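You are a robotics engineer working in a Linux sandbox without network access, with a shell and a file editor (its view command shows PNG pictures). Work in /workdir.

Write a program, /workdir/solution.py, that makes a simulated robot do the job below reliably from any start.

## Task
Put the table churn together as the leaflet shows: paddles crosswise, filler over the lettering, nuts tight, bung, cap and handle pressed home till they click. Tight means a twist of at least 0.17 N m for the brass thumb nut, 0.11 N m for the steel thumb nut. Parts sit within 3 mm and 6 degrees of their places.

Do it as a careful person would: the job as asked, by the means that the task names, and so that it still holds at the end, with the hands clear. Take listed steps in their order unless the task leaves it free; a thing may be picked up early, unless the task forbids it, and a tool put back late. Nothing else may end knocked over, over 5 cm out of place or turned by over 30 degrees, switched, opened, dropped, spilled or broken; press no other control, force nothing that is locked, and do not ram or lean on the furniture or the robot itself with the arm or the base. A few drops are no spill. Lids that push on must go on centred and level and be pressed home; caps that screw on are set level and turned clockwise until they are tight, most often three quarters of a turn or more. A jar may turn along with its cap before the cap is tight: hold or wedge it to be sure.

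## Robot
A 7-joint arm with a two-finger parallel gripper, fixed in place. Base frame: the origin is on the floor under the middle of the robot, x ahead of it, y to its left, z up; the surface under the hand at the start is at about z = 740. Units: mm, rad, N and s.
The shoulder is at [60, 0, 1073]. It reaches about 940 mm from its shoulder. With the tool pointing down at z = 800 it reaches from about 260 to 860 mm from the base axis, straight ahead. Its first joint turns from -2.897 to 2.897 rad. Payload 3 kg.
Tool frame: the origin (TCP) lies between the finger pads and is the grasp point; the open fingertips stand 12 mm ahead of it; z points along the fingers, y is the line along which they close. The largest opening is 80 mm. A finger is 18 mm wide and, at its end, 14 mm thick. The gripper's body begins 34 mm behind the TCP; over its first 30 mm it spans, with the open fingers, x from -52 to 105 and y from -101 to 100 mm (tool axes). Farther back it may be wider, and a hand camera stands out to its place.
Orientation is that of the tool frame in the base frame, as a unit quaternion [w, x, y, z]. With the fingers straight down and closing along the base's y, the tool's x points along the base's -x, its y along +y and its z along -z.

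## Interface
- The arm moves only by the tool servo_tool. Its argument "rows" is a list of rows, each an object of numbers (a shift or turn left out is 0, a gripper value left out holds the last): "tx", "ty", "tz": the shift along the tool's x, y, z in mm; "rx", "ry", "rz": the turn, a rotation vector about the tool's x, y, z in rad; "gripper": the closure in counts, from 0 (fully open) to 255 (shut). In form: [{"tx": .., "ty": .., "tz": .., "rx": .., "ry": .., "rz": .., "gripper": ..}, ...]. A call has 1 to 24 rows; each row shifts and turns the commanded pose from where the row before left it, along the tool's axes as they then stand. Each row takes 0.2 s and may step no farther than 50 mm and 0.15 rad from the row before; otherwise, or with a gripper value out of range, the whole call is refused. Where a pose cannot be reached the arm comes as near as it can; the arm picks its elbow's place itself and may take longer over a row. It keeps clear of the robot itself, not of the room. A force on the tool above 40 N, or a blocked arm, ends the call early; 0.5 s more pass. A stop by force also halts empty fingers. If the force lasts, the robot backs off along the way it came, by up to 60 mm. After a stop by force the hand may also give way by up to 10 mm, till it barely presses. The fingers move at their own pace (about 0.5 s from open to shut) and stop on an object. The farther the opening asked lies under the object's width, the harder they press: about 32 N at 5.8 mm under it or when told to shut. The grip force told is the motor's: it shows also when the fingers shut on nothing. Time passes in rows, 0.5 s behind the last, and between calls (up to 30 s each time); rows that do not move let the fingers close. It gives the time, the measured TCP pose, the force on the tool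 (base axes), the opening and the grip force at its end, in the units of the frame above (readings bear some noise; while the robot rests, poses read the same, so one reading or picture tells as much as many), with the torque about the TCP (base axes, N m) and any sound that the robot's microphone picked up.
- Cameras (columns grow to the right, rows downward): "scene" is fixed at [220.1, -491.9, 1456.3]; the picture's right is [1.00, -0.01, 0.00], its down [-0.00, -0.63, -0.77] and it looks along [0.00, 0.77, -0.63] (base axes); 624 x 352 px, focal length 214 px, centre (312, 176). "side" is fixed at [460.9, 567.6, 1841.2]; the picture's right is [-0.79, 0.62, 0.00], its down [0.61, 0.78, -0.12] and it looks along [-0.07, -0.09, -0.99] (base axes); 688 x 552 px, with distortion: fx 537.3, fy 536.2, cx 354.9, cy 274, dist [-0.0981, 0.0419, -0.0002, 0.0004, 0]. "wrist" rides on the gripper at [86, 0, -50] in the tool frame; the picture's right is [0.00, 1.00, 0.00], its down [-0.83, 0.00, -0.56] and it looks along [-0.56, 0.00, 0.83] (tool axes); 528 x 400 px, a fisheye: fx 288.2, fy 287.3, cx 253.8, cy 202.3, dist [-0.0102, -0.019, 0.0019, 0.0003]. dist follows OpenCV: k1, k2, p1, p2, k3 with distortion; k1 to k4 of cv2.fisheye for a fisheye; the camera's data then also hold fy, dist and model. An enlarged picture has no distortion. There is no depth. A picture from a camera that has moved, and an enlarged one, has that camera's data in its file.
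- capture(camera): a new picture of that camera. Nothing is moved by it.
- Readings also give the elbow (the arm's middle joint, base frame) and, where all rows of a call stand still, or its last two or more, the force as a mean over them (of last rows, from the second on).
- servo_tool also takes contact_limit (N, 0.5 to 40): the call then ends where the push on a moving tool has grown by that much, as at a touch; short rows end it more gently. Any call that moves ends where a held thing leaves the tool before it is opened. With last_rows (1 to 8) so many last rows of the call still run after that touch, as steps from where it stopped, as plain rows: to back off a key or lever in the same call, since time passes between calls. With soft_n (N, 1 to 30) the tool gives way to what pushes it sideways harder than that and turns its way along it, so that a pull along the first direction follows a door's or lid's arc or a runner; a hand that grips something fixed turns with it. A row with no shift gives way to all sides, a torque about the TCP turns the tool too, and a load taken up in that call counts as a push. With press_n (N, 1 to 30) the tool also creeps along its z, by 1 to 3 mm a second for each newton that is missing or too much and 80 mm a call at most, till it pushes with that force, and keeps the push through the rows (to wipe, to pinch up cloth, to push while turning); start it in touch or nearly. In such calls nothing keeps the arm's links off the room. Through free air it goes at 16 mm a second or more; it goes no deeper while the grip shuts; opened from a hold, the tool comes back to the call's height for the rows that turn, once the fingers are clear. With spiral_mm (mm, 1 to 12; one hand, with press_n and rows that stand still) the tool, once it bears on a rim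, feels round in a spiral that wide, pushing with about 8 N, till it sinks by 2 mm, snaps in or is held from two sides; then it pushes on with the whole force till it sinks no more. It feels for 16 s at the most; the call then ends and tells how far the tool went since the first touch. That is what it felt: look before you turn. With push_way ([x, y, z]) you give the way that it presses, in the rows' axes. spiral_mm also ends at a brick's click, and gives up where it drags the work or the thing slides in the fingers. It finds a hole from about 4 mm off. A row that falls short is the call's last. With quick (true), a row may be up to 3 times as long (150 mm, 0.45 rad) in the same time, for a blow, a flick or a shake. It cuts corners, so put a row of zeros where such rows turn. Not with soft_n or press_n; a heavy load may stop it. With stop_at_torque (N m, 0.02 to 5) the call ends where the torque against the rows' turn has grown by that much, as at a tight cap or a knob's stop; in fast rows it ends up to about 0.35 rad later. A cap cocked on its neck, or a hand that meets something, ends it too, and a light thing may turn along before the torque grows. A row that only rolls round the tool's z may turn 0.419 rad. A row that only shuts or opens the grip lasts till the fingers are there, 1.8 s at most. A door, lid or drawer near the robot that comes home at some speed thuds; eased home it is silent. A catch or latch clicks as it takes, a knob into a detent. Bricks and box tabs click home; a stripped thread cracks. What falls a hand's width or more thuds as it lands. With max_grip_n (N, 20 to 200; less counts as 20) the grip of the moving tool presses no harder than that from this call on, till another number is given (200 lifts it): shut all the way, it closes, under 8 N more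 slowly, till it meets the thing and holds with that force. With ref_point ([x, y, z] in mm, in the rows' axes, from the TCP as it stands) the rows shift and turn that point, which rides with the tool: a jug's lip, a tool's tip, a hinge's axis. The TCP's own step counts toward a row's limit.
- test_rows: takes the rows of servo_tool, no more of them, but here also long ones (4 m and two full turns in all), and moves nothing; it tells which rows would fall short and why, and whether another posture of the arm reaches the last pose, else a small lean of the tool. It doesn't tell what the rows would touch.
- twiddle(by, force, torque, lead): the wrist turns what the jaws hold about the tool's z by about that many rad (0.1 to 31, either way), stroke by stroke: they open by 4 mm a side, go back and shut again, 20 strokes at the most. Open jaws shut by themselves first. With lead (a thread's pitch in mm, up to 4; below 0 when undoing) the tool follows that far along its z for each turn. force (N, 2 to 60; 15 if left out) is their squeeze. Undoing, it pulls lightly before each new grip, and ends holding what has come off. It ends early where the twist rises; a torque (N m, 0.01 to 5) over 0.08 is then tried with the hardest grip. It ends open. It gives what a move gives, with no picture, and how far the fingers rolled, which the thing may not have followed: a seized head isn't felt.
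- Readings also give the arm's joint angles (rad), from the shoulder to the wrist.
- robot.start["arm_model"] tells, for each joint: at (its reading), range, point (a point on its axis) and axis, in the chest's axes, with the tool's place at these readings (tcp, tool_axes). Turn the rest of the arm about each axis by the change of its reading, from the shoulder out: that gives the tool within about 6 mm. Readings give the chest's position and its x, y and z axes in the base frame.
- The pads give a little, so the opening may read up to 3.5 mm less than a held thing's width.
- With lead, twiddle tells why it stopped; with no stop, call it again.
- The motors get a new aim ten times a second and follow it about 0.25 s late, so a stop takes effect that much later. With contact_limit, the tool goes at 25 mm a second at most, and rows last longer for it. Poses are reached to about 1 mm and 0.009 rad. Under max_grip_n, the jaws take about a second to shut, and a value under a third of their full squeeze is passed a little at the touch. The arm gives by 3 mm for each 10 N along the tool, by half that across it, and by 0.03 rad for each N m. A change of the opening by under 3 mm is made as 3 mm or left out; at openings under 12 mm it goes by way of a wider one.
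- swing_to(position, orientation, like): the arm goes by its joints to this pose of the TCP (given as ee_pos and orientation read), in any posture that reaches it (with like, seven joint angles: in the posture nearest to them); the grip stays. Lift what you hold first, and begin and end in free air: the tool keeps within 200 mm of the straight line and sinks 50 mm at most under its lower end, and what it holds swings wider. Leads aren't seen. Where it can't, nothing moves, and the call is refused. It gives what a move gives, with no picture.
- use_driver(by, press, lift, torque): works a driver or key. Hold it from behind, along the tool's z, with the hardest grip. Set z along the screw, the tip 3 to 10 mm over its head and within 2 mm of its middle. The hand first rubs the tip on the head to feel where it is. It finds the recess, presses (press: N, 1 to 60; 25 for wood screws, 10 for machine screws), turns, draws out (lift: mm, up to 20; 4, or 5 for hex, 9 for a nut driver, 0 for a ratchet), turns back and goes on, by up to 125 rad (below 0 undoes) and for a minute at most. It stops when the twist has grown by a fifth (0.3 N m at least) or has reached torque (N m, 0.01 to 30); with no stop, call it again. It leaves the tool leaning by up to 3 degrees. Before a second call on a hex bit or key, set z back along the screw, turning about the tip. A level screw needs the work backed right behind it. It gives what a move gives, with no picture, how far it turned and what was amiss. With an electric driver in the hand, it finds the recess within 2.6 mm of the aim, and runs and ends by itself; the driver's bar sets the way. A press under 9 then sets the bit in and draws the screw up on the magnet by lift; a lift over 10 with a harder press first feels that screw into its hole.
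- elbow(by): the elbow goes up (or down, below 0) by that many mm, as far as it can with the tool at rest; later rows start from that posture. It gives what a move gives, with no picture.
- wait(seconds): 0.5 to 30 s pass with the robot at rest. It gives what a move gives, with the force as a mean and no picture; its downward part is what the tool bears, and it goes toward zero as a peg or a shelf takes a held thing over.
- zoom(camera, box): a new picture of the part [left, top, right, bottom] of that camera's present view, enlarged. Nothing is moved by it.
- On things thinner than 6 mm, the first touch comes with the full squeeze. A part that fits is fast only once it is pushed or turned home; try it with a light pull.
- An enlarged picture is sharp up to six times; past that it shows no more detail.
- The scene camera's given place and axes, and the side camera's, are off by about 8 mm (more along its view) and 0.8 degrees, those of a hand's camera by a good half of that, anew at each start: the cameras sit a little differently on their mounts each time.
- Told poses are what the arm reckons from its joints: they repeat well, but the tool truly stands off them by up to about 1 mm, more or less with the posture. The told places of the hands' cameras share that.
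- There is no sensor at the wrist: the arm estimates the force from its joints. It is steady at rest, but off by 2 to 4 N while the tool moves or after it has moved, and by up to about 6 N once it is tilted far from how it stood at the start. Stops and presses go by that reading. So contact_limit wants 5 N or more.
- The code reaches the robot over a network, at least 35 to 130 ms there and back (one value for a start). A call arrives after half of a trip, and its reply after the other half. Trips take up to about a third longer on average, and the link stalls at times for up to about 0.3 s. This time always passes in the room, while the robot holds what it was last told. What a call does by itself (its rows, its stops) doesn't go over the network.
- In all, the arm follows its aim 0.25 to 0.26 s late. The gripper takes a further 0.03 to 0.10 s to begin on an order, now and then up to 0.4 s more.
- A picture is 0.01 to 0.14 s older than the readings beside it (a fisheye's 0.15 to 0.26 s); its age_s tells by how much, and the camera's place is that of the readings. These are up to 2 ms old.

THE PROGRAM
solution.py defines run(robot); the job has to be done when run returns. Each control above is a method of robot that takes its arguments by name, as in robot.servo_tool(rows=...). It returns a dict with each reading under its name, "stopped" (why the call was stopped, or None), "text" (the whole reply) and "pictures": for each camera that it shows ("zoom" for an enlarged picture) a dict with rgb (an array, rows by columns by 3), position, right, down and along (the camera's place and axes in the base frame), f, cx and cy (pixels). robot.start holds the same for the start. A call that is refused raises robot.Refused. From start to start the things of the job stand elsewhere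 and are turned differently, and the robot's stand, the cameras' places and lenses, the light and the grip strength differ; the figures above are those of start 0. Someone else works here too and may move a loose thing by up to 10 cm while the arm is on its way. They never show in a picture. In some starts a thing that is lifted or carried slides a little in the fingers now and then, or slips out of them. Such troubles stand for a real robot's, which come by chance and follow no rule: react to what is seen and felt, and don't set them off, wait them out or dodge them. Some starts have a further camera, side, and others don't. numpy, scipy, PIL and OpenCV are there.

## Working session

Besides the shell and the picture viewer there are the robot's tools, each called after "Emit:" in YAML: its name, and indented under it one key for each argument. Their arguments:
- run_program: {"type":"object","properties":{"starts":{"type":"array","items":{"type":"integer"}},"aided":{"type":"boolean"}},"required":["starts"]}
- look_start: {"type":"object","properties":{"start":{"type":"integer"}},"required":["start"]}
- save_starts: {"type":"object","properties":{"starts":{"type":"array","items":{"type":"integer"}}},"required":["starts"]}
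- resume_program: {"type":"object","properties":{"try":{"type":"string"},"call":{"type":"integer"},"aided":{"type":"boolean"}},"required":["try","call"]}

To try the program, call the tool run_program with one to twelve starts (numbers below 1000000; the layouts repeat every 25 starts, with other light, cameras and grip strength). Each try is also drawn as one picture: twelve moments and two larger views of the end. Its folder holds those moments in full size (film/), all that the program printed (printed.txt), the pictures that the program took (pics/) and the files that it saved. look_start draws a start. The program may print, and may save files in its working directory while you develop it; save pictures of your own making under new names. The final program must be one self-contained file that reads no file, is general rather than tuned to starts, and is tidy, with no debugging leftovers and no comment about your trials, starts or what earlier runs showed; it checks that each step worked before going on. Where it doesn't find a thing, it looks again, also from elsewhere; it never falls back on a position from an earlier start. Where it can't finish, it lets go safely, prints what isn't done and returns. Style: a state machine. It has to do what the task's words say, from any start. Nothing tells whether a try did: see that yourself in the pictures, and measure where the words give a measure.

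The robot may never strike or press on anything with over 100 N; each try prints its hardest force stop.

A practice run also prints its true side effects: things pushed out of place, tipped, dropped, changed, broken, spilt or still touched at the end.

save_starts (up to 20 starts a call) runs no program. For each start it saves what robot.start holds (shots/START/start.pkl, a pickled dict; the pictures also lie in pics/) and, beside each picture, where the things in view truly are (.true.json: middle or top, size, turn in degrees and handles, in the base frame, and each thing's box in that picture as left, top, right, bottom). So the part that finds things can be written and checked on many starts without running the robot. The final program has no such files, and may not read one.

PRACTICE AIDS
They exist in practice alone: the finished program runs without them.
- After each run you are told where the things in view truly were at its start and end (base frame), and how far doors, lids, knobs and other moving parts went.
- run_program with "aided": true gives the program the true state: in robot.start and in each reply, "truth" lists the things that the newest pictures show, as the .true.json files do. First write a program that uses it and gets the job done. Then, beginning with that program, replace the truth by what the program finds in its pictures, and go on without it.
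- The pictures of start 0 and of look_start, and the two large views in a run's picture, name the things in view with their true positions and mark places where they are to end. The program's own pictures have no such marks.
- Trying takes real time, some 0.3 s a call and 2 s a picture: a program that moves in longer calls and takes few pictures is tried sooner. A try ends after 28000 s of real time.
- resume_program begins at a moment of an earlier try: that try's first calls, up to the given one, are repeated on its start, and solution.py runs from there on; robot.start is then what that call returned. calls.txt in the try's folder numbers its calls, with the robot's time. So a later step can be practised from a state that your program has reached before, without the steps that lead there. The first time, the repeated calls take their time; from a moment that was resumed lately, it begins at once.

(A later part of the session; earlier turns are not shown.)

Emit:
run_program:
  starts: [41,42,43,44,46,47]
  aided: true

```text
start 41: the program ran to its end; ended at 1857 s after 875 calls; force stops 0; side effects: none; picture: runs/036_start41/film.png
truly, at the start (base frame, mm): churn crock middle [573.0, 452.0, 804.0], turned 106.0 degrees; churn spindle middle [486.0, 615.0, 821.0], turned -19.0 degrees; churn paddle middle [279.0, 690.0, 752.0], turned 78.0 degrees; churn paddle middle [135.0, 599.0, 752.0], turned 96.0 degrees; paddle collar middle [424.0, 535.0, 747.0], turned -175.0 degrees; churn lid middle [716.0, 193.0, 767.0], turned 179.0 degrees; churn pinion middle [381.0, 635.0, 750.0], turned -104.0 degrees; crank wheel middle [600.0, 45.0, 760.0], turned -99.0 degrees; brass thumb nut middle [166.0, 699.0, 747.0], turned -61.0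 degrees; brass thumb nut middle [569.0, 131.0, 747.0], turned -113.0 degrees; spindle cap middle [435.0, 722.0, 748.0], turned 78.0 degrees; steel thumb nut middle [790.0, 74.0, 746.0], turned 71.0 degrees; crank handle middle [491.0, 301.0, 750.0], turned -88.0 degrees; filler bung middle [326.0, 495.0, 752.0], turned -120.0 degrees
truly, at the end (base frame, mm): churn crock middle [571.0, 452.0, 804.0], turned 105.0 degrees; churn spindle middle [571.0, 452.0, 824.0], turned 15.0 degrees; churn paddle middle [571.0, 452.0, 820.0], turned 17.0 degrees; churn paddle middle [571.0, 453.0, 782.0], turned 106.0 degrees; paddle collar middle [572.0, 452.0, 801.0], turned 139.0 degrees; churn lid middle [571.0, 452.0, 867.0], turned 105.0 degrees; churn pinion middle [381.0, 635.0, 750.0], turned -104.0 degrees; crank wheel middle [600.0, 45.0, 760.0], turned -99.0 degrees; brass thumb nut middle [591.0, 377.0, 859.0], turned -88.0 degrees; brass thumb nut middle [552.0, 528.0, 859.0], turned -47.0 degrees; spindle cap middle [435.0, 722.0, 748.0], turned 78.0 degrees; steel thumb nut middle [790.0, 74.0, 746.0], turned 71.0 degrees; crank handle middle [491.0, 301.0, 750.0], turned -88.0 degrees; filler bung middle [316.0, 605.0, 754.0], turned -135.0 degrees; spindle holder middle [488.0, 618.0, 749.0], turned -34.0 degrees; dairy pitcher middle [431.0, 991.0, 820.0], turned 105.0 degrees
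#587 bung: the part is not where it was seen
#635 bung: the part is not where it was seen
#680 bung: the part is not where it was seen
#726 bung: the part is not where it was seen
#774 bung: the part is not where it was seen
#820 bung: the part is not where it was seen
#866 bung: the part is not where it was seen
#875 Not done: bung, pinion, cap, wheel, steel nut, handle. wall=1768 rss=348

start 42: the program ran to its end; ended at 2690 s after 1193 calls; force stops 0; side effects: none; picture: runs/036_start42/film.png
truly, at the start (base frame, mm): churn crock middle [593.0, 382.0, 804.0], turned -42.0 degrees; churn spindle middle [602.0, 579.0, 821.0], turned -57.0 degrees; churn paddle middle [515.0, 499.0, 752.0], turned 52.0 degrees; churn paddle middle [246.0, 642.0, 752.0], turned 24.0 degrees; paddle collar middle [623.0, 173.0, 747.0], turned 130.0 degrees; churn lid middle [843.0, 311.0, 767.0], turned -33.0 degrees; churn pinion middle [676.0, 460.0, 750.0], turned 106.0 degrees; crank wheel middle [697.0, 107.0, 760.0], turned -152.0 degrees; brass thumb nut middle [449.0, 295.0, 747.0], turned -65.0 degrees; brass thumb nut middle [865.0, 126.0, 747.0], turned -111.0 degrees; spindle cap middle [402.0, 698.0, 748.0], turned 143.0 degrees; steel thumb nut middle [712.0, 266.0, 746.0], turned -83.0 degrees; crank handle middle [726.0, 5.0, 750.0], turned -165.0 degrees; filler bung middle [565.0, 188.0, 752.0], turned -164.0 degrees
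truly, at the end (base frame, mm): churn crock middle [525.0, 253.0, 804.0], turned -55.0 degrees; churn spindle middle [525.0, 253.0, 824.0], turned -145.0 degrees; churn paddle middle [525.0, 253.0, 820.0], turned 36.0 degrees; churn paddle middle [525.0, 253.0, 782.0], turned 126.0 degrees; paddle collar middle [525.0, 253.0, 801.0], turned 145.0 degrees; churn lid middle [526.0, 253.0, 867.0], turned -55.0 degrees; churn pinion middle [709.0, 572.0, 751.0], turned -28.0 degrees; crank wheel middle [697.0, 107.0, 760.0], turned -152.0 degrees; brass thumb nut middle [570.0, 189.0, 859.0], turned 16.0 degrees; brass thumb nut middle [480.0, 317.0, 859.0], turned -105.0 degrees; spindle cap middle [402.0, 698.0, 748.0], turned 143.0 degrees; steel thumb nut middle [712.0, 266.0, 746.0], turned -83.0 degrees; crank handle middle [726.0, 5.0, 750.0], turned -165.0 degrees; filler bung middle [496.0, 231.0, 852.0], turned 171.0 degrees; table churn leaflet middle [821.0, 621.0, 873.0], turned -46.0 degrees; spindle holder middle [605.0, 581.0, 749.0], turned -72.0 degrees
#901 pinion: the part is not where it was seen
#949 pinion: there is no way to take the part and mount it
#995 pinion: there is no way to take the part and mount it
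#1039 pinion: there is no way to take the part and mount it
#1084 pinion: there is no way to take the part and mount it
#1135 pinion: there is no way to take the part and mount it
#1184 pinion: the part is not where it was seen
#1193 Not done: pinion, cap, wheel, steel nut, handle. wall=2640 rss=340

start 43: the program ran to its end; ended at 2392 s after 1120 calls; force stops 0; side effects: churn cap on the floor; picture: runs/036_start43/film.png
truly, at the start (base frame, mm): churn crock middle [542.0, 341.0, 804.0], turned -36.0 degrees; churn spindle middle [462.0, 481.0, 821.0], turned -55.0 degrees; churn paddle middle [279.0, 706.0, 752.0], turned -165.0 degrees; churn paddle middle [570.0, 484.0, 752.0], turned -40.0 degrees; paddle collar middle [356.0, 299.0, 747.0], turned 126.0 degrees; churn lid middle [715.0, 39.0, 767.0], turned 141.0 degrees; churn pinion middle [280.0, 431.0, 750.0], turned 28.0 degrees; crank wheel middle [622.0, 190.0, 760.0], turned -109.0 degrees; brass thumb nut middle [478.0, 704.0, 747.0], turned 1.0 degrees; brass thumb nut middle [712.0, 387.0, 747.0], turned 177.0 degrees; spindle cap middle [474.0, 254.0, 748.0], turned -154.0 degrees; steel thumb nut middle [534.0, 155.0, 746.0], turned 134.0 degrees; crank handle middle [566.0, 86.0, 750.0], turned 41.0 degrees; filler bung middle [534.0, 572.0, 752.0], turned -28.0 degrees; spindle holder middle [466.0, 482.0, 749.0], turned -70.0 degrees
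truly, at the end (base frame, mm): churn crock middle [443.0, 358.0, 804.0], turned -36.0 degrees; churn spindle middle [443.0, 359.0, 824.0], turned -124.0 degrees; churn paddle middle [443.0, 358.0, 820.0], turned -125.0 degrees; churn paddle middle [443.0, 358.0, 782.0], turned -35.0 degrees; paddle collar middle [443.0, 358.0, 801.0], turned 105.0 degrees; churn lid middle [443.0, 358.0, 867.0], turned -36.0 degrees; churn pinion middle [443.0, 359.0, 872.0], turned -29.0 degrees; crank wheel middle [622.0, 190.0, 760.0], turned -109.0 degrees; brass thumb nut middle [379.0, 403.0, 859.0], turned 79.0 degrees; brass thumb nut middle [506.0, 312.0, 859.0], turned -99.0 degrees; spindle cap middle [478.0, -46.0, 9.0], turned -113.0 degrees; steel thumb nut middle [534.0, 155.0, 746.0], turned 134.0 degrees; crank handle middle [566.0, 86.0, 750.0], turned 41.0 degrees; filler bung middle [422.0, 328.0, 852.0], turned -126.0 degrees; spindle holder middle [465.0, 482.0, 749.0], turned -70.0 degrees; table churn leaflet middle [792.0, 515.0, 873.0], turned -47.0 degrees
#846 cap: there is no way to take the part and mount it
#891 cap: there is no way to take the part and mount it
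#934 cap: there is no way to take the part and mount it
#977 cap: there is no way to take the part and mount it
#1022 cap: there is no way to take the part and mount it
#1066 cap: there is no way to take the part and mount it
#1111 cap: there is no way to take the part and mount it
#1120 Not done: cap, wheel, steel nut, handle. wall=2326 rss=340

start 44: the program ran to its end; ended at 1864 s after 884 calls; force stops 0; side effects: none; picture: runs/036_start44/film.png
truly, at the start (base frame, mm): churn crock middle [574.0, 326.0, 804.0], turned 53.0 degrees; churn spindle middle [502.0, 458.0, 821.0], turned -11.0 degrees; churn paddle middle [457.0, 678.0, 752.0], turned 105.0 degrees; churn paddle middle [325.0, 474.0, 752.0], turned -62.0 degrees; paddle collar middle [362.0, 395.0, 747.0], turned -128.0 degrees; churn lid middle [798.0, 226.0, 767.0], turned 71.0 degrees; churn pinion middle [661.0, 512.0, 750.0], turned -126.0 degrees; crank wheel middle [693.0, 93.0, 760.0], turned -160.0 degrees; brass thumb nut middle [365.0, 527.0, 747.0], turned 45.0 degrees; brass thumb nut middle [749.0, -19.0, 747.0], turned -132.0 degrees; spindle cap middle [221.0, 450.0, 748.0], turned 163.0 degrees; steel thumb nut middle [608.0, 133.0, 746.0], turned 176.0 degrees; crank handle middle [544.0, 155.0, 750.0], turned 30.0 degrees; filler bung middle [414.0, 297.0, 752.0], turned -151.0 degrees
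truly, at the end (base frame, mm): churn crock middle [573.0, 327.0, 804.0], turned 51.0 degrees; churn spindle middle [572.0, 327.0, 824.0], turned -39.0 degrees; churn paddle middle [573.0, 328.0, 820.0], turned 142.0 degrees; churn paddle middle [573.0, 327.0, 782.0], turned -129.0 degrees; paddle collar middle [573.0, 327.0, 801.0], turned -152.0 degrees; churn lid middle [572.0, 327.0, 867.0], turned 51.0 degrees; churn pinion middle [661.0, 512.0, 750.0], turned -126.0 degrees; crank wheel middle [693.0, 93.0, 760.0], turned -160.0 degrees; brass thumb nut middle [621.0, 388.0, 859.0], turned 5.0 degrees; brass thumb nut middle [524.0, 266.0, 859.0], turned -147.0 degrees; spindle cap middle [221.0, 450.0, 748.0], turned 163.0 degrees; steel thumb nut middle [608.0, 133.0, 746.0], turned 176.0 degrees; crank handle middle [544.0, 155.0, 750.0], turned 30.0 degrees; filler bung middle [488.0, 341.0, 754.0], turned -94.0 degrees; cooler lid middle [1114.0, 295.0, 819.0], turned -45.0 degrees; dairy cooler middle [1114.0, 295.0, 775.0], turned -45.0 degrees
#596 bung: not found: bung
#646 bung: not found: bung
#692 bung: not found: bung
#738 bung: not found: bung
#782 bung: not found: bung
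#829 bung: not found: bung
#875 bung: not found: bung
#884 Not done: bung, pinion, cap, wheel, steel nut, handle. wall=1818 rss=339

start 46: the program ran to its end; ended at 2020 s after 924 calls; force stops 0; side effects: none; picture: runs/036_start46/film.png
truly, at the start (base frame, mm): churn crock middle [506.0, 490.0, 804.0], turned 133.0 degrees; churn spindle middle [357.0, 622.0, 821.0], turned -42.0 degrees; churn paddle middle [278.0, 583.0, 752.0], turned -52.0 degrees; churn paddle middle [326.0, 466.0, 752.0], turned 22.0 degrees; paddle collar middle [386.0, 371.0, 747.0], turned -166.0 degrees; churn lid middle [856.0, 196.0, 767.0], turned -141.0 degrees; churn pinion middle [512.0, 623.0, 750.0], turned -100.0 degrees; crank wheel middle [515.0, 173.0, 760.0], turned -66.0 degrees; brass thumb nut middle [613.0, 234.0, 747.0], turned 68.0 degrees; brass thumb nut middle [406.0, 428.0, 747.0], turned 173.0 degrees; spindle cap middle [216.0, 436.0, 748.0], turned -94.0 degrees; steel thumb nut middle [559.0, 110.0, 746.0], turned 95.0 degrees; crank handle middle [466.0, 344.0, 750.0], turned -165.0 degrees; filler bung middle [635.0, 315.0, 752.0], turned 59.0 degrees
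truly, at the end (base frame, mm): churn crock middle [502.0, 491.0, 804.0], turned 136.0 degrees; churn spindle middle [502.0, 491.0, 824.0], turned -135.0 degrees; churn paddle middle [502.0, 492.0, 820.0], turned -135.0 degrees; churn paddle middle [502.0, 491.0, 782.0], turned 136.0 degrees; paddle collar middle [502.0, 492.0, 801.0], turned -166.0 degrees; churn lid middle [503.0, 492.0, 867.0], turned 136.0 degrees; churn pinion middle [512.0, 623.0, 750.0], turned -100.0 degrees; crank wheel middle [515.0, 173.0, 760.0], turned -66.0 degrees; brass thumb nut middle [558.0, 437.0, 859.0], turned 115.0 degrees; brass thumb nut middle [446.0, 546.0, 859.0], turned -90.0 degrees; spindle cap middle [216.0, 436.0, 748.0], turned -94.0 degrees; steel thumb nut middle [559.0, 110.0, 746.0], turned 95.0 degrees; crank handle middle [466.0, 344.0, 750.0], turned -165.0 degrees; filler bung middle [771.0, 446.0, 754.0], turned 79.0 degrees; cooler lid middle [1008.0, 400.0, 819.0], turned -45.0 degrees; table churn leaflet middle [767.0, 603.0, 873.0], turned -46.0 degrees
#638 bung: there is no way to take the part and mount it
#685 bung: there is no way to take the part and mount it
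#731 bung: there is no way to take the part and mount it
#778 bung: there is no way to take the part and mount it
#823 bung: there is no way to take the part and mount it
#871 bung: there is no way to take the part and mount it
#915 bung: not found: bung
#924 Not done: bung, pinion, cap, wheel, steel nut, handle. wall=1979 rss=343

start 47: the program ran to its end; ended at 2211 s after 1038 calls; force stops 0; side effects: none; picture: runs/036_start47/film.png
truly, at the start (base frame, mm): churn crock middle [577.0, 329.0, 804.0], turned 46.0 degrees; churn spindle middle [454.0, 540.0, 821.0], turned -15.0 degrees; churn paddle middle [574.0, 629.0, 752.0], turned -146.0 degrees; churn paddle middle [708.0, 467.0, 752.0], turned -89.0 degrees; paddle collar middle [382.0, 381.0, 747.0], turned -78.0 degrees; churn lid middle [841.0, 192.0, 767.0], turned 53.0 degrees; churn pinion middle [395.0, 783.0, 750.0], turned 75.0 degrees; crank wheel middle [838.0, -12.0, 760.0], turned 57.0 degrees; brass thumb nut middle [605.0, 194.0, 747.0], turned -54.0 degrees; brass thumb nut middle [719.0, 26.0, 747.0], turned -158.0 degrees; spindle cap middle [412.0, 334.0, 748.0], turned 47.0 degrees; steel thumb nut middle [767.0, 303.0, 746.0], turned -123.0 degrees; crank handle middle [742.0, 91.0, 750.0], turned -177.0 degrees; filler bung middle [610.0, 130.0, 752.0], turned 154.0 degrees
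truly, at the end (base frame, mm): churn crock middle [575.0, 331.0, 804.0], turned 44.0 degrees; churn spindle middle [575.0, 331.0, 824.0], turned -46.0 degrees; churn paddle middle [574.0, 331.0, 820.0], turned -46.0 degrees; churn paddle middle [575.0, 331.0, 782.0], turned -136.0 degrees; paddle collar middle [574.0, 331.0, 801.0], turned -93.0 degrees; churn lid middle [574.0, 331.0, 867.0], turned 44.0 degrees; churn pinion middle [339.0, 794.0, 751.0], turned 172.0 degrees; crank wheel middle [838.0, -12.0, 760.0], turned 57.0 degrees; brass thumb nut middle [631.0, 385.0, 859.0], turned -104.0 degrees; brass thumb nut middle [519.0, 277.0, 859.0], turned 169.0 degrees; spindle cap middle [412.0, 334.0, 748.0], turned 47.0 degrees; steel thumb nut middle [767.0, 303.0, 746.0], turned -123.0 degrees; crank handle middle [742.0, 91.0, 750.0], turned -177.0 degrees; filler bung middle [600.0, 304.0, 852.0], turned -132.0 degrees; dairy pitcher middle [537.0, 956.0, 820.0], turned 105.0 degrees; spindle holder middle [456.0, 543.0, 749.0], turned -30.0 degrees
#772 pinion: the part is not where it was seen
#814 pinion: the part is not where it was seen
#856 pinion: the part is not where it was seen
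#900 pinion: the part is not where it was seen
#939 pinion: the part is not where it was seen
#982 pinion: the part is not where it was seen
#1029 pinion: the part is not where it was seen
#1038 Not done: pinion, cap, wheel, steel nut, handle. wall=2138 rss=330
```

```bash
cd /workdir; for s in 41 44 46; do echo "=== $s"; sed -n '/dropped from/,$p' runs/036_start$s/log.txt | grep -vE "servo_tool  \[|wait|swing_to|== recover|lid 0" | cut -c1-190 | head -24; done
```

```text
=== 41
   dropped from [325. 494. 843.] lean -0.10
bung: DROP
== survey [bung] call 403 t=981 wall=1129
   patch#438 A=1232 [316. 608.] ('filler bung', 3) [0.15 0.27 0.07] bung=0.57/t1.6 0.5s
== restage [bung] call 438 t=1043 wall=1175
   fit#442 bung 0.23 [316.3  619.11 754.38] yaw -92.7 tilt 91.0 (0.2s)
bung: the part is not where it was seen
== survey [bung] call 449 t=1066 wall=1190
   patch#484 A=1208 [317. 608.] ('filler bung', 3) [ 0.15  0.28 -0.05] bung=0.57/t1.6 0.4s
== restage [bung] call 484 t=1128 wall=1234
   fit#488 bung 0.22 [316.81 619.11 754.07] yaw -94.1 tilt 90.1 (0.2s)
bung: the part is not where it was seen
== survey [bung] call 496 t=1151 wall=1250
   patch#532 A=1368 [317. 607.] ('filler bung', 3) [ 0.16  0.3  -0.04] bung=0.57/t1.6 0.4s
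== restage [bung] call 532 t=1220 wall=1298
   fit#536 bung 0.22 [317.7  619.92 753.75] yaw -94.7 tilt 91.2 (0.2s)
bung: the part is not where it was seen
== survey [bung] call 544 t=1245 wall=1313
   patch#580 A=1244 [316. 608.] ('filler bung', 3) [ 0.16  0.29 -0.05] bung=0.56/t1.6 0.4s
== restage [bung] call 580 t=1310 wall=1359
   fit#584 bung 0.24 [315.86 617.53 754.43] yaw -91.2 tilt 93.1 (0.2s)
bung: the part is not where it was seen
== survey [bung] call 590 t=1332 wall=1373
   patch#626 A=1256 [317. 607.] ('filler bung', 2) [ 0.16  0.29 -0.03] bung=0.57/t1.6 0.4s
=== 44
   dropped from [414. 296. 843.] lean -0.16
bung: DROP
== survey [bung] call 400 t=988 wall=1154
   patch#437 A=1268 [488. 346.] ('filler bung', 5) [ 0.19  0.35 -0.37] bung=0.33/t1.5 0.4s
   patch#440 A=792 [567. 679.] ('churn pinion', 192) [0.01 0.01 0.06] bung=0.23/t1.6 0.4s
   patch#443 A=1212 [487. 346.] ('filler bung', 5) [ 0.15  0.3  -0.2 ] bung=0.33/t0.0 0.4s
   patch#446 A=5480 [858. 441.] ('churn pinion', 210) [ 0.38  0.27 -0.98] bung=0.44/t1.6 0.8s
== shift_churn [bung] call 446 t=1075 wall=1217
bung: there is no way to take the part and mount it
== survey [bung] call 452 t=1088 wall=1227
   patch#484 A=1316 [489. 347.] ('filler bung', 6) [ 0.16  0.31 -0.22] bung=0.32/t0.0 0.4s
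   patch#487 A=1052 [567. 675.] ('churn pinion', 188) [ 0.04  0.02 -0.07] bung=0.30/t1.5 0.4s
   patch#490 A=1172 [488. 346.] ('filler bung', 5) [ 0.19  0.34 -0.42] bung=0.30/t1.5 0.4s
   patch#493 A=1044 [856. 402.] ('churn pinion', 224) [ 0.03  0.04 -0.2 ] bung=0.23/t1.5 0.4s
bung: not found: bung
== survey [bung] call 496 t=1170 wall=1285
   patch#536 A=1156 [487. 345.] ('filler bung', 4) [ 0.15  0.3  -0.16] bung=0.33/t0.0 0.4s
   patch#540 A=1124 [570. 680.] ('churn pinion', 191) [ 0.08  0.14 -0.15] bung=0.28/t1.6 0.4s
   patch#543 A=1104 [487. 345.] ('filler bung', 4) [ 0.15  0.3  -0.12] bung=0.34/t0.0 0.4s
   patch#546 A=1272 [860. 408.] ('churn pinion', 225) [0.02 0.03 0.04] bung=0.24/t1.6 0.4s
bung: not found: bung
== survey [bung] call 549 t=1261 wall=1351
   patch#587 A=1308 [488. 347.] ('filler bung', 6) [ 0.15  0.3  -0.17] bung=0.33/t0.0 0.4s
   patch#590 A=780 [567. 678.] ('churn pinion', 191) [0.01 0.01 0.07] bung=0.27/t1.6 0.4s
=== 46
   dropped from [635. 315. 902.] lean -0.38
bung: DROP
== survey [bung] call 457 t=1142 wall=1299
   patch#491 A=1136 [568. 691.] ('churn pinion', 88) [0.01 0.   0.14] bung=0.28/t1.5 0.4s
   patch#494 A=204 [764. 438.] ('filler bung', 11) [ 0.14  0.29 -0.09] bung=0.26/t1.6 0.3s
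   patch#497 A=748 [843. 398.] ('filler bung', 86) [0.   0.01 0.06] bung=0.33/t1.6 0.3s
bung: not found: bung
== survey [bung] call 500 t=1219 wall=1354
   patch#535 A=1240 [569. 693.] ('churn pinion', 90) [ 0.01 -0.    0.06] bung=0.27/t1.5 0.3s
   patch#537 A=408 [766. 435.] ('filler bung', 12) [ 0.15  0.27 -0.05] bung=0.26/t1.5 0.3s
   patch#540 A=860 [844. 402.] ('filler bung', 85) [0.01 0.01 0.07] bung=0.38/t1.6 0.3s
== shift_churn [bung] call 540 t=1290 wall=1405
bung: there is no way to take the part and mount it
== survey [bung] call 546 t=1304 wall=1418
   patch#581 A=756 [564. 691.] ('churn pinion', 86) [ 0.1   0.14 -0.06] bung=0.28/t1.6 0.3s
   patch#583 A=296 [764. 438.] ('filler bung', 11) [ 0.15  0.28 -0.12] bung=0.28/t1.6 0.3s
   patch#586 A=936 [844. 401.] ('filler bung', 85) [0.   0.01 0.05] bung=0.39/t1.6 0.3s
== shift_churn [bung] call 586 t=1380 wall=1477
bung: there is no way to take the part and mount it
== survey [bung] call 593 t=1397 wall=1491
   patch#629 A=976 [566. 689.] ('churn pinion', 86) [-0.06  0.14 -0.18] bung=0.29/t1.5 0.4s
   patch#631 A=232 [763. 437.] ('filler bung', 12) [ 0.14  0.28 -0.11] bung=0.27/t0.0 0.4s
   patch#634 A=648 [846. 397.] ('filler bung', 90) [0.01 0.01 0.15] bung=0.37/t1.6 0.4s
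== shift_churn [bung] call 634 t=1472 wall=1547
```

```bash
cd /workdir; grep -n "def freedom" -B2 -A75 src/p5_table.py; grep -n "def bung_shape" -A20 src/p1_shapes.py;  grep -n "def pinion_shape" -A14 src/p1_shapes.py
```

```text
121-
122-
123:def freedom(kind, frame):
124-    """How far a fit may shift and turn a part that rests on the table."""
125-    if abs(frame[2, 2]) < 0.99:
126-        return FREE, FREE, 1.0, 0.05, 0.05, 0.3
127-    return FREE, FREE, 0.5, FIXED, FIXED, 1.0 if kind.symmetry else FIXED
128-
129-
130-def locate_part(views, kind, starts, reach, spread, others):
131-    """Like locate, and then tells the part's pose from those that look nearly the same."""
132-    best = locate(views, kind.shape, starts, reach, spread, others)
133-    rivals = [locate(views, kind.shape, [best[0] @ change], min(reach, 4), spread, others, count=2) for change in kind.likeness]
134-    return max([best, *rivals], key=lambda item: item[1])
135-
136-
137-def recognise(view, kind, patch, white, others, fallen):
138-    """The best pose of that kind within the patch, and how well edges and colour bear it out."""
139-    reach = 7 + np.sqrt(max(len(patch) * TableMap.CELL ** 2 - 1.5 * kind.area, 0.003 * kind.area)) + 22 * (kind is SPINDLE)
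140-    attitudes = [(0, 0), *kind.falls] if fallen or kind is HANDLE else [(0, 0)]
141-    starts = [resting_poses(kind, patch.mean(0), *attitude) for attitude in attitudes[kind is SPINDLE:]]
142-    frame, agreed = max((locate_part([view], kind, poses, reach, freedom(kind, poses[0]), others) for poses in starts),
143-                        key=lambda item: item[1], default=(None, 0.0))
144-    return frame, agreed and agreed * (0.6 + 0.4 * tint_match(view, kind, frame, white))
145-
146-
217:def bung_shape():
218-    shape = Shape(1.3, Round(13.9, (7.9, 23.4)), Round(9.42, (0, 8.4)))
219-    shape.ring(14.4, 7.9)
220-    shape.ring(9.42, 0)
221-    shape.skin((14.5, 8.4), (14.5, 22.45), (14.03, 23.53), (12.95, 24), (11.95, 24.01))
222-    return shape
223-
224-
225-def pinion_shape():
226-    shape = Shape(1.0, Round(10.5, (0, 20), bores=(SQUARE_BORE,)), Round(11.5, (0, 7.9), bores=(SQUARE_BORE,)))
227-    shape.ring(10.5, 20)
228-    shape.square(5.4, 20)
229-    shape.square(5.4, 0)
230-    shape.skin((10.5, 9), (10.5, 19.5))
231-    for angle in around(12) + np.pi / 12:
232-        tooth = [(11.5, -1.5, 8), (14.4, -0.95, 8), (14.4, 0.95, 8), (11.5, 1.5, 8)]
233-        shape.line(*apply(turn(Z, angle), tooth))
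234-    return shape
235-
236-
237-def cap_shape():
225:def pinion_shape():
226-    shape = Shape(1.0, Round(10.5, (0, 20), bores=(SQUARE_BORE,)), Round(11.5, (0, 7.9), bores=(SQUARE_BORE,)))
227-    shape.ring(10.5, 20)
228-    shape.square(5.4, 20)
229-    shape.square(5.4, 0)
230-    shape.skin((10.5, 9), (10.5, 19.5))
231-    for angle in around(12) + np.pi / 12:
232-        tooth = [(11.5, -1.5, 8), (14.4, -0.95, 8), (14.4, 0.95, 8), (11.5, 1.5, 8)]
233-        shape.line(*apply(turn(Z, angle), tooth))
234-    return shape
235-
236-
237-def cap_shape():
238-    shape = Shape(1.0, Round(9, (0, 13.6)), Round(4, (13, 16.5)))
239-    shape.ring(9, 0)
```

```bash
cd /workdir; python3 mont.py dev/m.png 4 330 runs/036_start41/p0438.jpg runs/036_start41/f0442_bung.jpg runs/036_start41/f0445_bung.jpg runs/036_start41/f0446_bung.jpg runs/036_start44/p0437.jpg runs/036_start44/p0443.jpg runs/036_start44/p0446.jpg runs/036_start44/p0440.jpg runs/036_start46/p0494.jpg runs/036_start46/p0497.jpg runs/036_start46/p0537.jpg runs/036_start46/p0540.jpg 2>&1 | tail -1; ls runs/036_start41/f044*; cat mont.py
```

```text
FileNotFoundError: [Errno 2] No such file or directory: 'runs/036_start41/f0445_bung.jpg'
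runs/036_start41/f0442_bung.jpg
runs/036_start41/f0446_bung.jpg
import sys
from PIL import Image, ImageDraw
out=sys.argv[1]; cols=int(sys.argv[2]); sz=int(sys.argv[3]); fs=sys.argv[4:]
rows=(len(fs)+cols-1)//cols
o=Image.new('RGB',(cols*sz,rows*sz))
for i,f in enumerate(fs):
    im=Image.open(f).convert('RGB'); k=sz/max(im.size); im=im.resize((int(im.size[0]*k),int(im.size[1]*k)),Image.LANCZOS)
    ImageDraw.Draw(im).text((3,3),f.split('/')[-1][:-4],fill=(255,255,0))
    o.paste(im,((i%cols)*sz,(i//cols)*sz))
o.save(out)
```

```bash
cd /workdir; sed -n 1,157p src/p2_vision.py; sed -n 1,121p src/p5_table.py
```

```text
# ---------------------------------------------------------------- pictures and fitting

FREE, FIXED = 1e3, 1e-4
SURE = 0.42     # the agreement from which a fit is believed
ON_TABLE = (FREE, FREE, 0.3, FIXED, FIXED, 1.0)


class View:
    """An enlarged wrist picture with the tool's pose; the mount is shared and refined in place."""

    def __init__(self, picture, tool, opening, mount, load=None):
        self.image = picture['rgb'].astype(np.float32)
        self.focal, self.centre = picture['f'], np.array([picture['cx'], picture['cy']]) - 0.5
        self.tool, self.mount, self.hand = tool, mount, hand_shape(round(opening, 1))
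        self.blinds = [(self.hand, tool)] + ([(load[0], tool @ load[1])] if load else [])
        self._maps = {}

    @property
    def camera(self):
        return self.tool @ self.mount

    def project(self, points):
        seen = apply(inverse(self.camera), points)
        return seen[..., :2] / np.maximum(seen[..., 2:], 1.0) * self.focal + self.centre

    def on_level(self, pixels, z):
        flat = (np.asarray(pixels, float) - self.centre) / self.focal
        ways = np.concatenate([flat, np.ones_like(flat[..., :1])], -1) @ self.camera[:3, :3].T
        return self.camera[:3, 3] + ways * (z - self.camera[2, 3]) / ways[..., 2:]

    def scale(self, point):
        """Pixels to the millimetre at that point."""
        return self.focal / max(apply(inverse(self.camera), point)[2], 1.0)

    def shows(self, points, others=(), margin=4):
        pixels, eye = self.project(points), self.camera[:3, 3]
        shown = ((pixels > margin) & (pixels < np.array(self.image.shape[1::-1]) - margin)).all(1)
        for shape, frame in [*self.blinds, *others]:
            shown &= ~shape.hides(apply(inverse(frame), points), apply(inverse(frame), eye), 0.3)
        return shown

    def colours(self, pixels):
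        pixels = np.atleast_3d(pixels.T).T.astype(np.float32)
        return cv2.remap(self.image, pixels[..., 0], pixels[..., 1], cv2.INTER_LINEAR, borderMode=cv2.BORDER_REPLICATE)

    def edges(self, shape, frame, others=()):
        """The shape's visible edge points in the base frame, their pixels and their normals there."""
        eye = apply(inverse(frame), self.camera[:3, 3])
        local, tangents = shape.edges(eye)
        points = apply(frame, local)
        shown = shape is self.hand or self.shows(points, others) & ~shape.hides(local, eye, -0.15)
        points, tangents = points[shown].reshape(-1, 3), tangents[shown].reshape(-1, 3) @ frame[:3, :3].T
        pixels = self.project(points)
        along = unit(self.project(points + 0.1 * tangents) - pixels)
        return points, pixels, along[:, ::-1] * (-1, 1)

    def nearest_edges(self, pixels, normals, radius):
        """How far along each normal the picture's likeliest edge lies, and its strength from 0 to 1."""
        steps = np.arange(-np.ceil(radius) - 2, np.ceil(radius) + 2.1, 0.5)
        across, along = pixels[:, None] + normals[:, None] * steps[:, None], normals[:, None, ::-1] * (1, -1)
        profile = sum(self.colours(across + offset * along) for offset in (-2, -1, 0, 1, 2)) / 5
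        slope = 2 * np.linalg.norm(gaussian_filter1d(profile, 1.6, axis=1, order=1), axis=2)
        before, here, after = slope[:, :-2], slope[:, 1:-1], slope[:, 2:]
        strength = ((here >= before) & (here > after) & (here > 1.5)) * here / (here + 5)
        best = (strength * np.exp(-1.4 * (steps[1:-1] / radius) ** 2)).argmax(1)
        before, here, after, strength = (a[np.arange(len(best)), best] for a in (before, here, after, strength))
        return steps[1:-1][best] + np.clip(0.25 * (before - after) / (before - 2 * here + after - 1e-6), -0.5, 0.5), strength

    def edge_maps(self, slack):
        """For twelve directions of the normal: the strongest such edge within slack pixels."""
        if slack not in self._maps:
            smooth = cv2.GaussianBlur(self.image, (0, 0), 0.9)
            gx, gy = (cv2.Sobel(smooth, cv2.CV_32F, a, 1 - a, scale=1 / 8) for a in (1, 0))
            cos, sin = (gx * gx - gy * gy).sum(2), 2 * (gx * gy).sum(2)
            power = np.hypot(cos, sin) + 1e-6
            strength = power / (power + 25)
            disc = cv2.getStructuringElement(cv2.MORPH_ELLIPSE, (2 * slack + 1,) * 2)
            maps = [strength * np.maximum((cos * np.cos(a) + sin * np.sin(a)) / power, 0) ** 3 for a in around(12)]
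            self._maps[slack] = np.array([cv2.blur(cv2.dilate(m.astype(np.float32), disc), (slack + 1 | 1,) * 2) for m in maps])
        return self._maps[slack]

    def equations(self, shape, frame, others, radius, pivot):
        """Rows that tie a small shift and turn of the shape, in the pivot's axes, to the edges found."""
        points, pixels, normals = self.edges(shape, frame, others)
        if len(points) < 8:
            return np.zeros((0, 6)), np.zeros(0), np.zeros(0), 1.0
        offsets, strength = self.nearest_edges(pixels, normals, radius)
        seen = apply(inverse(self.camera), points)
        pull = np.c_[normals, -(normals * seen[:, :2]).sum(1) / seen[:, 2]] * self.focal / seen[:, 2:]
        pull = pull @ self.camera[:3, :3].T @ pivot[:3, :3]
        rows = np.c_[pull, np.cross(apply(inverse(pivot), points), pull)]
        return rows, offsets, strength, np.hypot(0.45, 0.08 * self.scale(points.mean(0)))


def solve(blocks, error, spread, radius):
    """The robust least-squares step for blocks of edge equations and a prior of that spread."""
    prior = 1 / np.asarray(spread, float) ** 2
    step = np.zeros(len(prior))
    for _ in range(5):
        matrix, vector = np.diag(prior), -prior * error
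        for rows, offsets, strength, noise in blocks:
            weight = strength / (1 + ((offsets - rows @ step) / max(noise, radius / 4)) ** 2) / noise ** 2
            weight = weight * min(1, 60 / max(len(rows), 1))
            matrix, vector = matrix + (rows.T * weight) @ rows, vector + (rows.T * weight) @ offsets
        step = np.linalg.solve(matrix, vector)
    return step


def nudge(pivot, step):
    return pivot @ pose(step[:3], rotation(step[3:])) @ inverse(pivot)


def departure(frame, prior, pivot):
    change = inverse(pivot) @ frame @ inverse(prior) @ pivot
    return np.r_[change[:3, 3], rotation_vector(change[:3, :3])]


def agreement(blocks):
    """The share of a model's edges that the pictures bear out."""
    hits = [strength * np.exp(-0.5 * (offsets / (1.6 * noise)) ** 2) for _, offsets, strength, noise in blocks]
    return sum(h.sum() for h in hits) / max(sum(map(len, hits)), 25)


def fit(views, shape, frame, spread, others=(), pivot=None, prior=None, radii=(6, 4, 3, 2)):
    """Refines a pose; spread tells how far it may shift and turn from the prior in the pivot's axes."""
    prior = frame if prior is None else prior
    pivot = pose(prior[:3, 3]) if pivot is None else pivot
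    for radius in radii:
        blocks = [view.equations(shape, frame, others, radius, pivot) for view in views]
        frame = rigid(nudge(pivot, solve(blocks, departure(frame, prior, pivot), spread, radius)) @ frame)
    return frame, agreement([view.equations(shape, frame, others, 3, pivot) for view in views])


def search(view, shape, starts, reach, ways, others, count, cells=12):
    """The likeliest poses among the starts, each shifted by up to reach along the two ways."""
    scale = view.scale(apply(starts[0], shape.middle))
    pitch = max(min(reach / cells, 3.0), 1.5 / scale)
    maps = view.edge_maps(int(np.clip(round(0.6 * pitch * scale), 1, 8)))
    line = pitch * np.arange(-round(reach / pitch), round(reach / pitch) + 1)
    shifts = np.stack(np.meshgrid(line, line), -1).reshape(-1, 2) @ np.array(ways)
    found = []
    for start in starts:
        points, _, normals = view.edges(shape, start, others)
        if len(points) < 8:
            continue
        every = len(points) // 160 + 1
        bins = np.round(np.arctan2(normals[::every, 1], normals[::every, 0]) * 12 / np.pi).astype(int) % 12
        pixels = np.round(view.project(points[::every] + shifts[:, None])).astype(int)
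        pixels = np.clip(pixels, 0, np.array(maps.shape[:0:-1]) - 1)
        scores = maps[bins, pixels[..., 1], pixels[..., 0]].mean(1)
        for _ in range(2):
            best = scores.argmax()
            found.append((scores[best], shifted(start, shifts[best])))
            scores[np.linalg.norm(shifts - shifts[best], axis=1) < 2.5 * pitch] = -1
    return [frame for _, frame in sorted(found, key=lambda item: -item[0])[:count]]


# ---------------------------------------------------------------- what lies on the table

def tints(colours, white):
    """Red over green, green over blue and lightness, as logarithms against the table's colour."""
    red, green, blue = np.moveaxis(np.log((colours + 8) / (white + 8)), -1, 0)
    return np.stack([red - green, green - blue, green], -1)


def table_white(views):
    pixels = np.vstack([cv2.blur(view.image, (5, 5))[:320:6, ::6].reshape(-1, 3) for view in views])
    return np.median(pixels[pixels[:, 2] > np.percentile(pixels[:, 2], 65)], 0)


def disc(radius):
    return cv2.getStructuringElement(cv2.MORPH_ELLIPSE, (2 * radius + 1,) * 2)


def bare_table(view, white):
    """The mask of the pixels that show the bare table."""
    tint = tints(cv2.GaussianBlur(view.image, (0, 0), 1.0), white)
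    slope = np.hypot(*np.gradient(tint[..., 2]))
    marked = (np.hypot(tint[..., 0], tint[..., 1]) > 0.15) | (tint[..., 2] < -0.9) | (slope > 0.035)
    height, width = marked.shape
    coarse = np.stack(np.meshgrid(np.arange(2, width, 4), np.arange(2, height, 4)), -1)
    open_view = view.shows(view.on_level(coarse, TABLE).reshape(-1, 3), margin=0).reshape(coarse.shape[:2])
    open_view = cv2.resize(cv2.erode(np.uint8(open_view), disc(3)), (width, height), interpolation=cv2.INTER_NEAREST)
    plain = open_view & (1 - cv2.morphologyEx(np.uint8(marked), cv2.MORPH_CLOSE, disc(3)))
    _, labels, stats, _ = cv2.connectedComponentsWithStats(plain, connectivity=4)
    return np.uint8(plain & (stats[labels, cv2.CC_STAT_AREA] > 7000))


class TableMap:
    """A grid over the table: what no view showed bare is covered, till a known thing explains it."""
    CELL, HALF = 2.0, 1100.0

    def __init__(self, views, white):
        bare = np.zeros((int(2 * self.HALF / self.CELL),) * 2, np.uint8)
        for view in views:
            corners = np.float32([(0, 0), (1, 0), (1, 1), (0, 1)]) * np.float32(view.image.shape[1::-1])
            warp = cv2.getPerspectiveTransform(corners, np.float32(self.cells(view.on_level(corners, TABLE + 9))))
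            bare |= cv2.warpPerspective(bare_table(view, white), warp, bare.shape, flags=cv2.INTER_NEAREST)
        _, labels = cv2.connectedComponents(bare, connectivity=4)
        self.covered = np.uint8(labels != np.bincount(labels[bare > 0], minlength=2).argmax())

    def cells(self, points):
        return (points[..., :2] - SHOULDER[:2] + self.HALF) / self.CELL

    def cover(self, points, grid=None):
        """Whether the table is covered at each of the points."""
        cells = np.clip(np.round(self.cells(points)).astype(int), 0, len(self.covered) - 1)
        return (self.covered if grid is None else grid)[cells[..., 1], cells[..., 0]] > 0

    def patches(self, at_edges=False):
        """The points of each covered patch in reach that is small enough to be a part; at_edges adds bumps on larger ones."""
        covered = cv2.morphologyEx(self.covered, cv2.MORPH_OPEN, disc(1))
        if at_edges:
            covered = cv2.morphologyEx(covered & ~cv2.morphologyEx(covered, cv2.MORPH_OPEN, disc(38)), cv2.MORPH_OPEN, disc(3))
        _, labels, stats, _ = cv2.connectedComponentsWithStats(covered, connectivity=4)
        areas, patches = stats[:, cv2.CC_STAT_AREA] * self.CELL ** 2, []
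        for label in np.flatnonzero((70 < areas) & (areas < 45000)):
            flat = np.argwhere(labels == label)[:, ::-1] * self.CELL - self.HALF + SHOULDER[:2]
            patches.append(np.c_[flat, np.full(len(flat), TABLE)])
        return sorted((p for p in patches if 250 < distance_out(p.mean(0)) < 960), key=lambda p: bearing(p[0]))

    def explain(self, thing):
        hull = cv2.convexHull(np.round(self.cells(thing.cloud)).astype(np.int32))
        cv2.fillConvexPoly(self.covered, hull, 0)
        cv2.polylines(self.covered, [hull], True, 0, 7)

    def scenery(self):
        """Points over whatever else stands on the table, taken to rise steeply from its front edge."""
        distances = spaced(300, 1080, 7)
        points = np.array([place_at(a, distances[:, None]) for a in spaced(-np.pi, np.pi, 0.018)])
        grid = self.covered
        for operation, radius in ((cv2.MORPH_OPEN, 2), (cv2.MORPH_CLOSE, 12), (cv2.MORPH_OPEN, 6)):
            grid = cv2.morphologyEx(grid, operation, disc(radius))
        covered = self.cover(points, grid)
        depth = distances - np.maximum.accumulate(np.where(covered, -np.inf, distances), axis=1)
        top = points[covered & (depth < 280)] + np.minimum(10 + 1.4 * depth[covered & (depth < 280)], 270)[:, None] * Z
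        return np.vstack([top, points[covered & (depth < 10)] + 5 * Z])


def footprint(thing):
    """The table's cells under a thing."""
    cells = np.unique(np.round(thing.cloud[:, :2] / TableMap.CELL), axis=0)
    return np.c_[cells * TableMap.CELL, np.full(len(cells), TABLE)]


def tint_match(view, kind, frame, white):
    """From 0 to 1: how well the colour at that pose suits the kind."""
    points = apply(frame, kind.shape.patch)
    points = points[view.shows(points)]
    if len(points) < 6:
        return 0.0
    tint = tints(np.median(view.colours(view.project(points)[None])[0], 0), white)
    return np.exp(-0.5 * np.linalg.norm((tint - kind.tint) / (0.25, 0.3, 0.9)) ** 2)


def lettering(view, frame, others):
    """The share of blue on the crock's wall at its -y side, or None if the view doesn't face that."""
    ways = np.array([heading(a - QUARTER) for a in spaced(-0.55, 0.55, 0.015)])
    points = apply(frame, np.vstack([63.2 * ways + z * Z for z in spaced(18, 62, 1)]))
    shown = view.shows(points, [(CROCK.shape, frame), *others])
    if shown.mean() < 0.5 or unit(view.camera[:3, 3] - points.mean(0)) @ frame[:3, 1] > -0.25:
        return None
    colours = view.colours(view.project(points[shown])[None])[0]
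    return np.mean(tints(colours, np.median(colours, 0))[:, :2].sum(1) < -0.3)


def on_table(kind, frame):
    """The pose raised or lowered till the part touches the table."""
    return shifted(frame, (TABLE - apply(frame, kind.shape.cloud)[:, 2].min()) * Z)


def resting_poses(kind, place, pitch, roll):
    """The part in that attitude, turned all ways, with its middle over the place."""
    frame = turn(Y, pitch) @ turn(Z, roll)
    frame = on_table(kind, shifted(frame, -apply(frame, kind.shape.middle)))
    count = max(24, round(np.ptp(kind.shape.cloud, axis=0).max() * (0.6 if kind.symmetry < 2 else 1.2)))
    return [standing(place * (1, 1, 0), a) @ frame for a in (kind.turns(count) if pitch in (0, np.pi) else around(count))]
```

```bash
cd /workdir; python3 mont.py dev/m.png 4 340 runs/036_start41/p0438.jpg runs/036_start41/f0442_bung.jpg runs/036_start41/f0446_bung.jpg runs/036_start44/p0437.jpg runs/036_start44/p0443.jpg runs/036_start44/p0446.jpg runs/036_start44/p0440.jpg runs/036_start46/p0494.jpg runs/036_start46/p0497.jpg runs/036_start46/p0537.jpg runs/036_start46/p0540.jpg runs/036_start46/map0497.png
```

```text
(no output)
```

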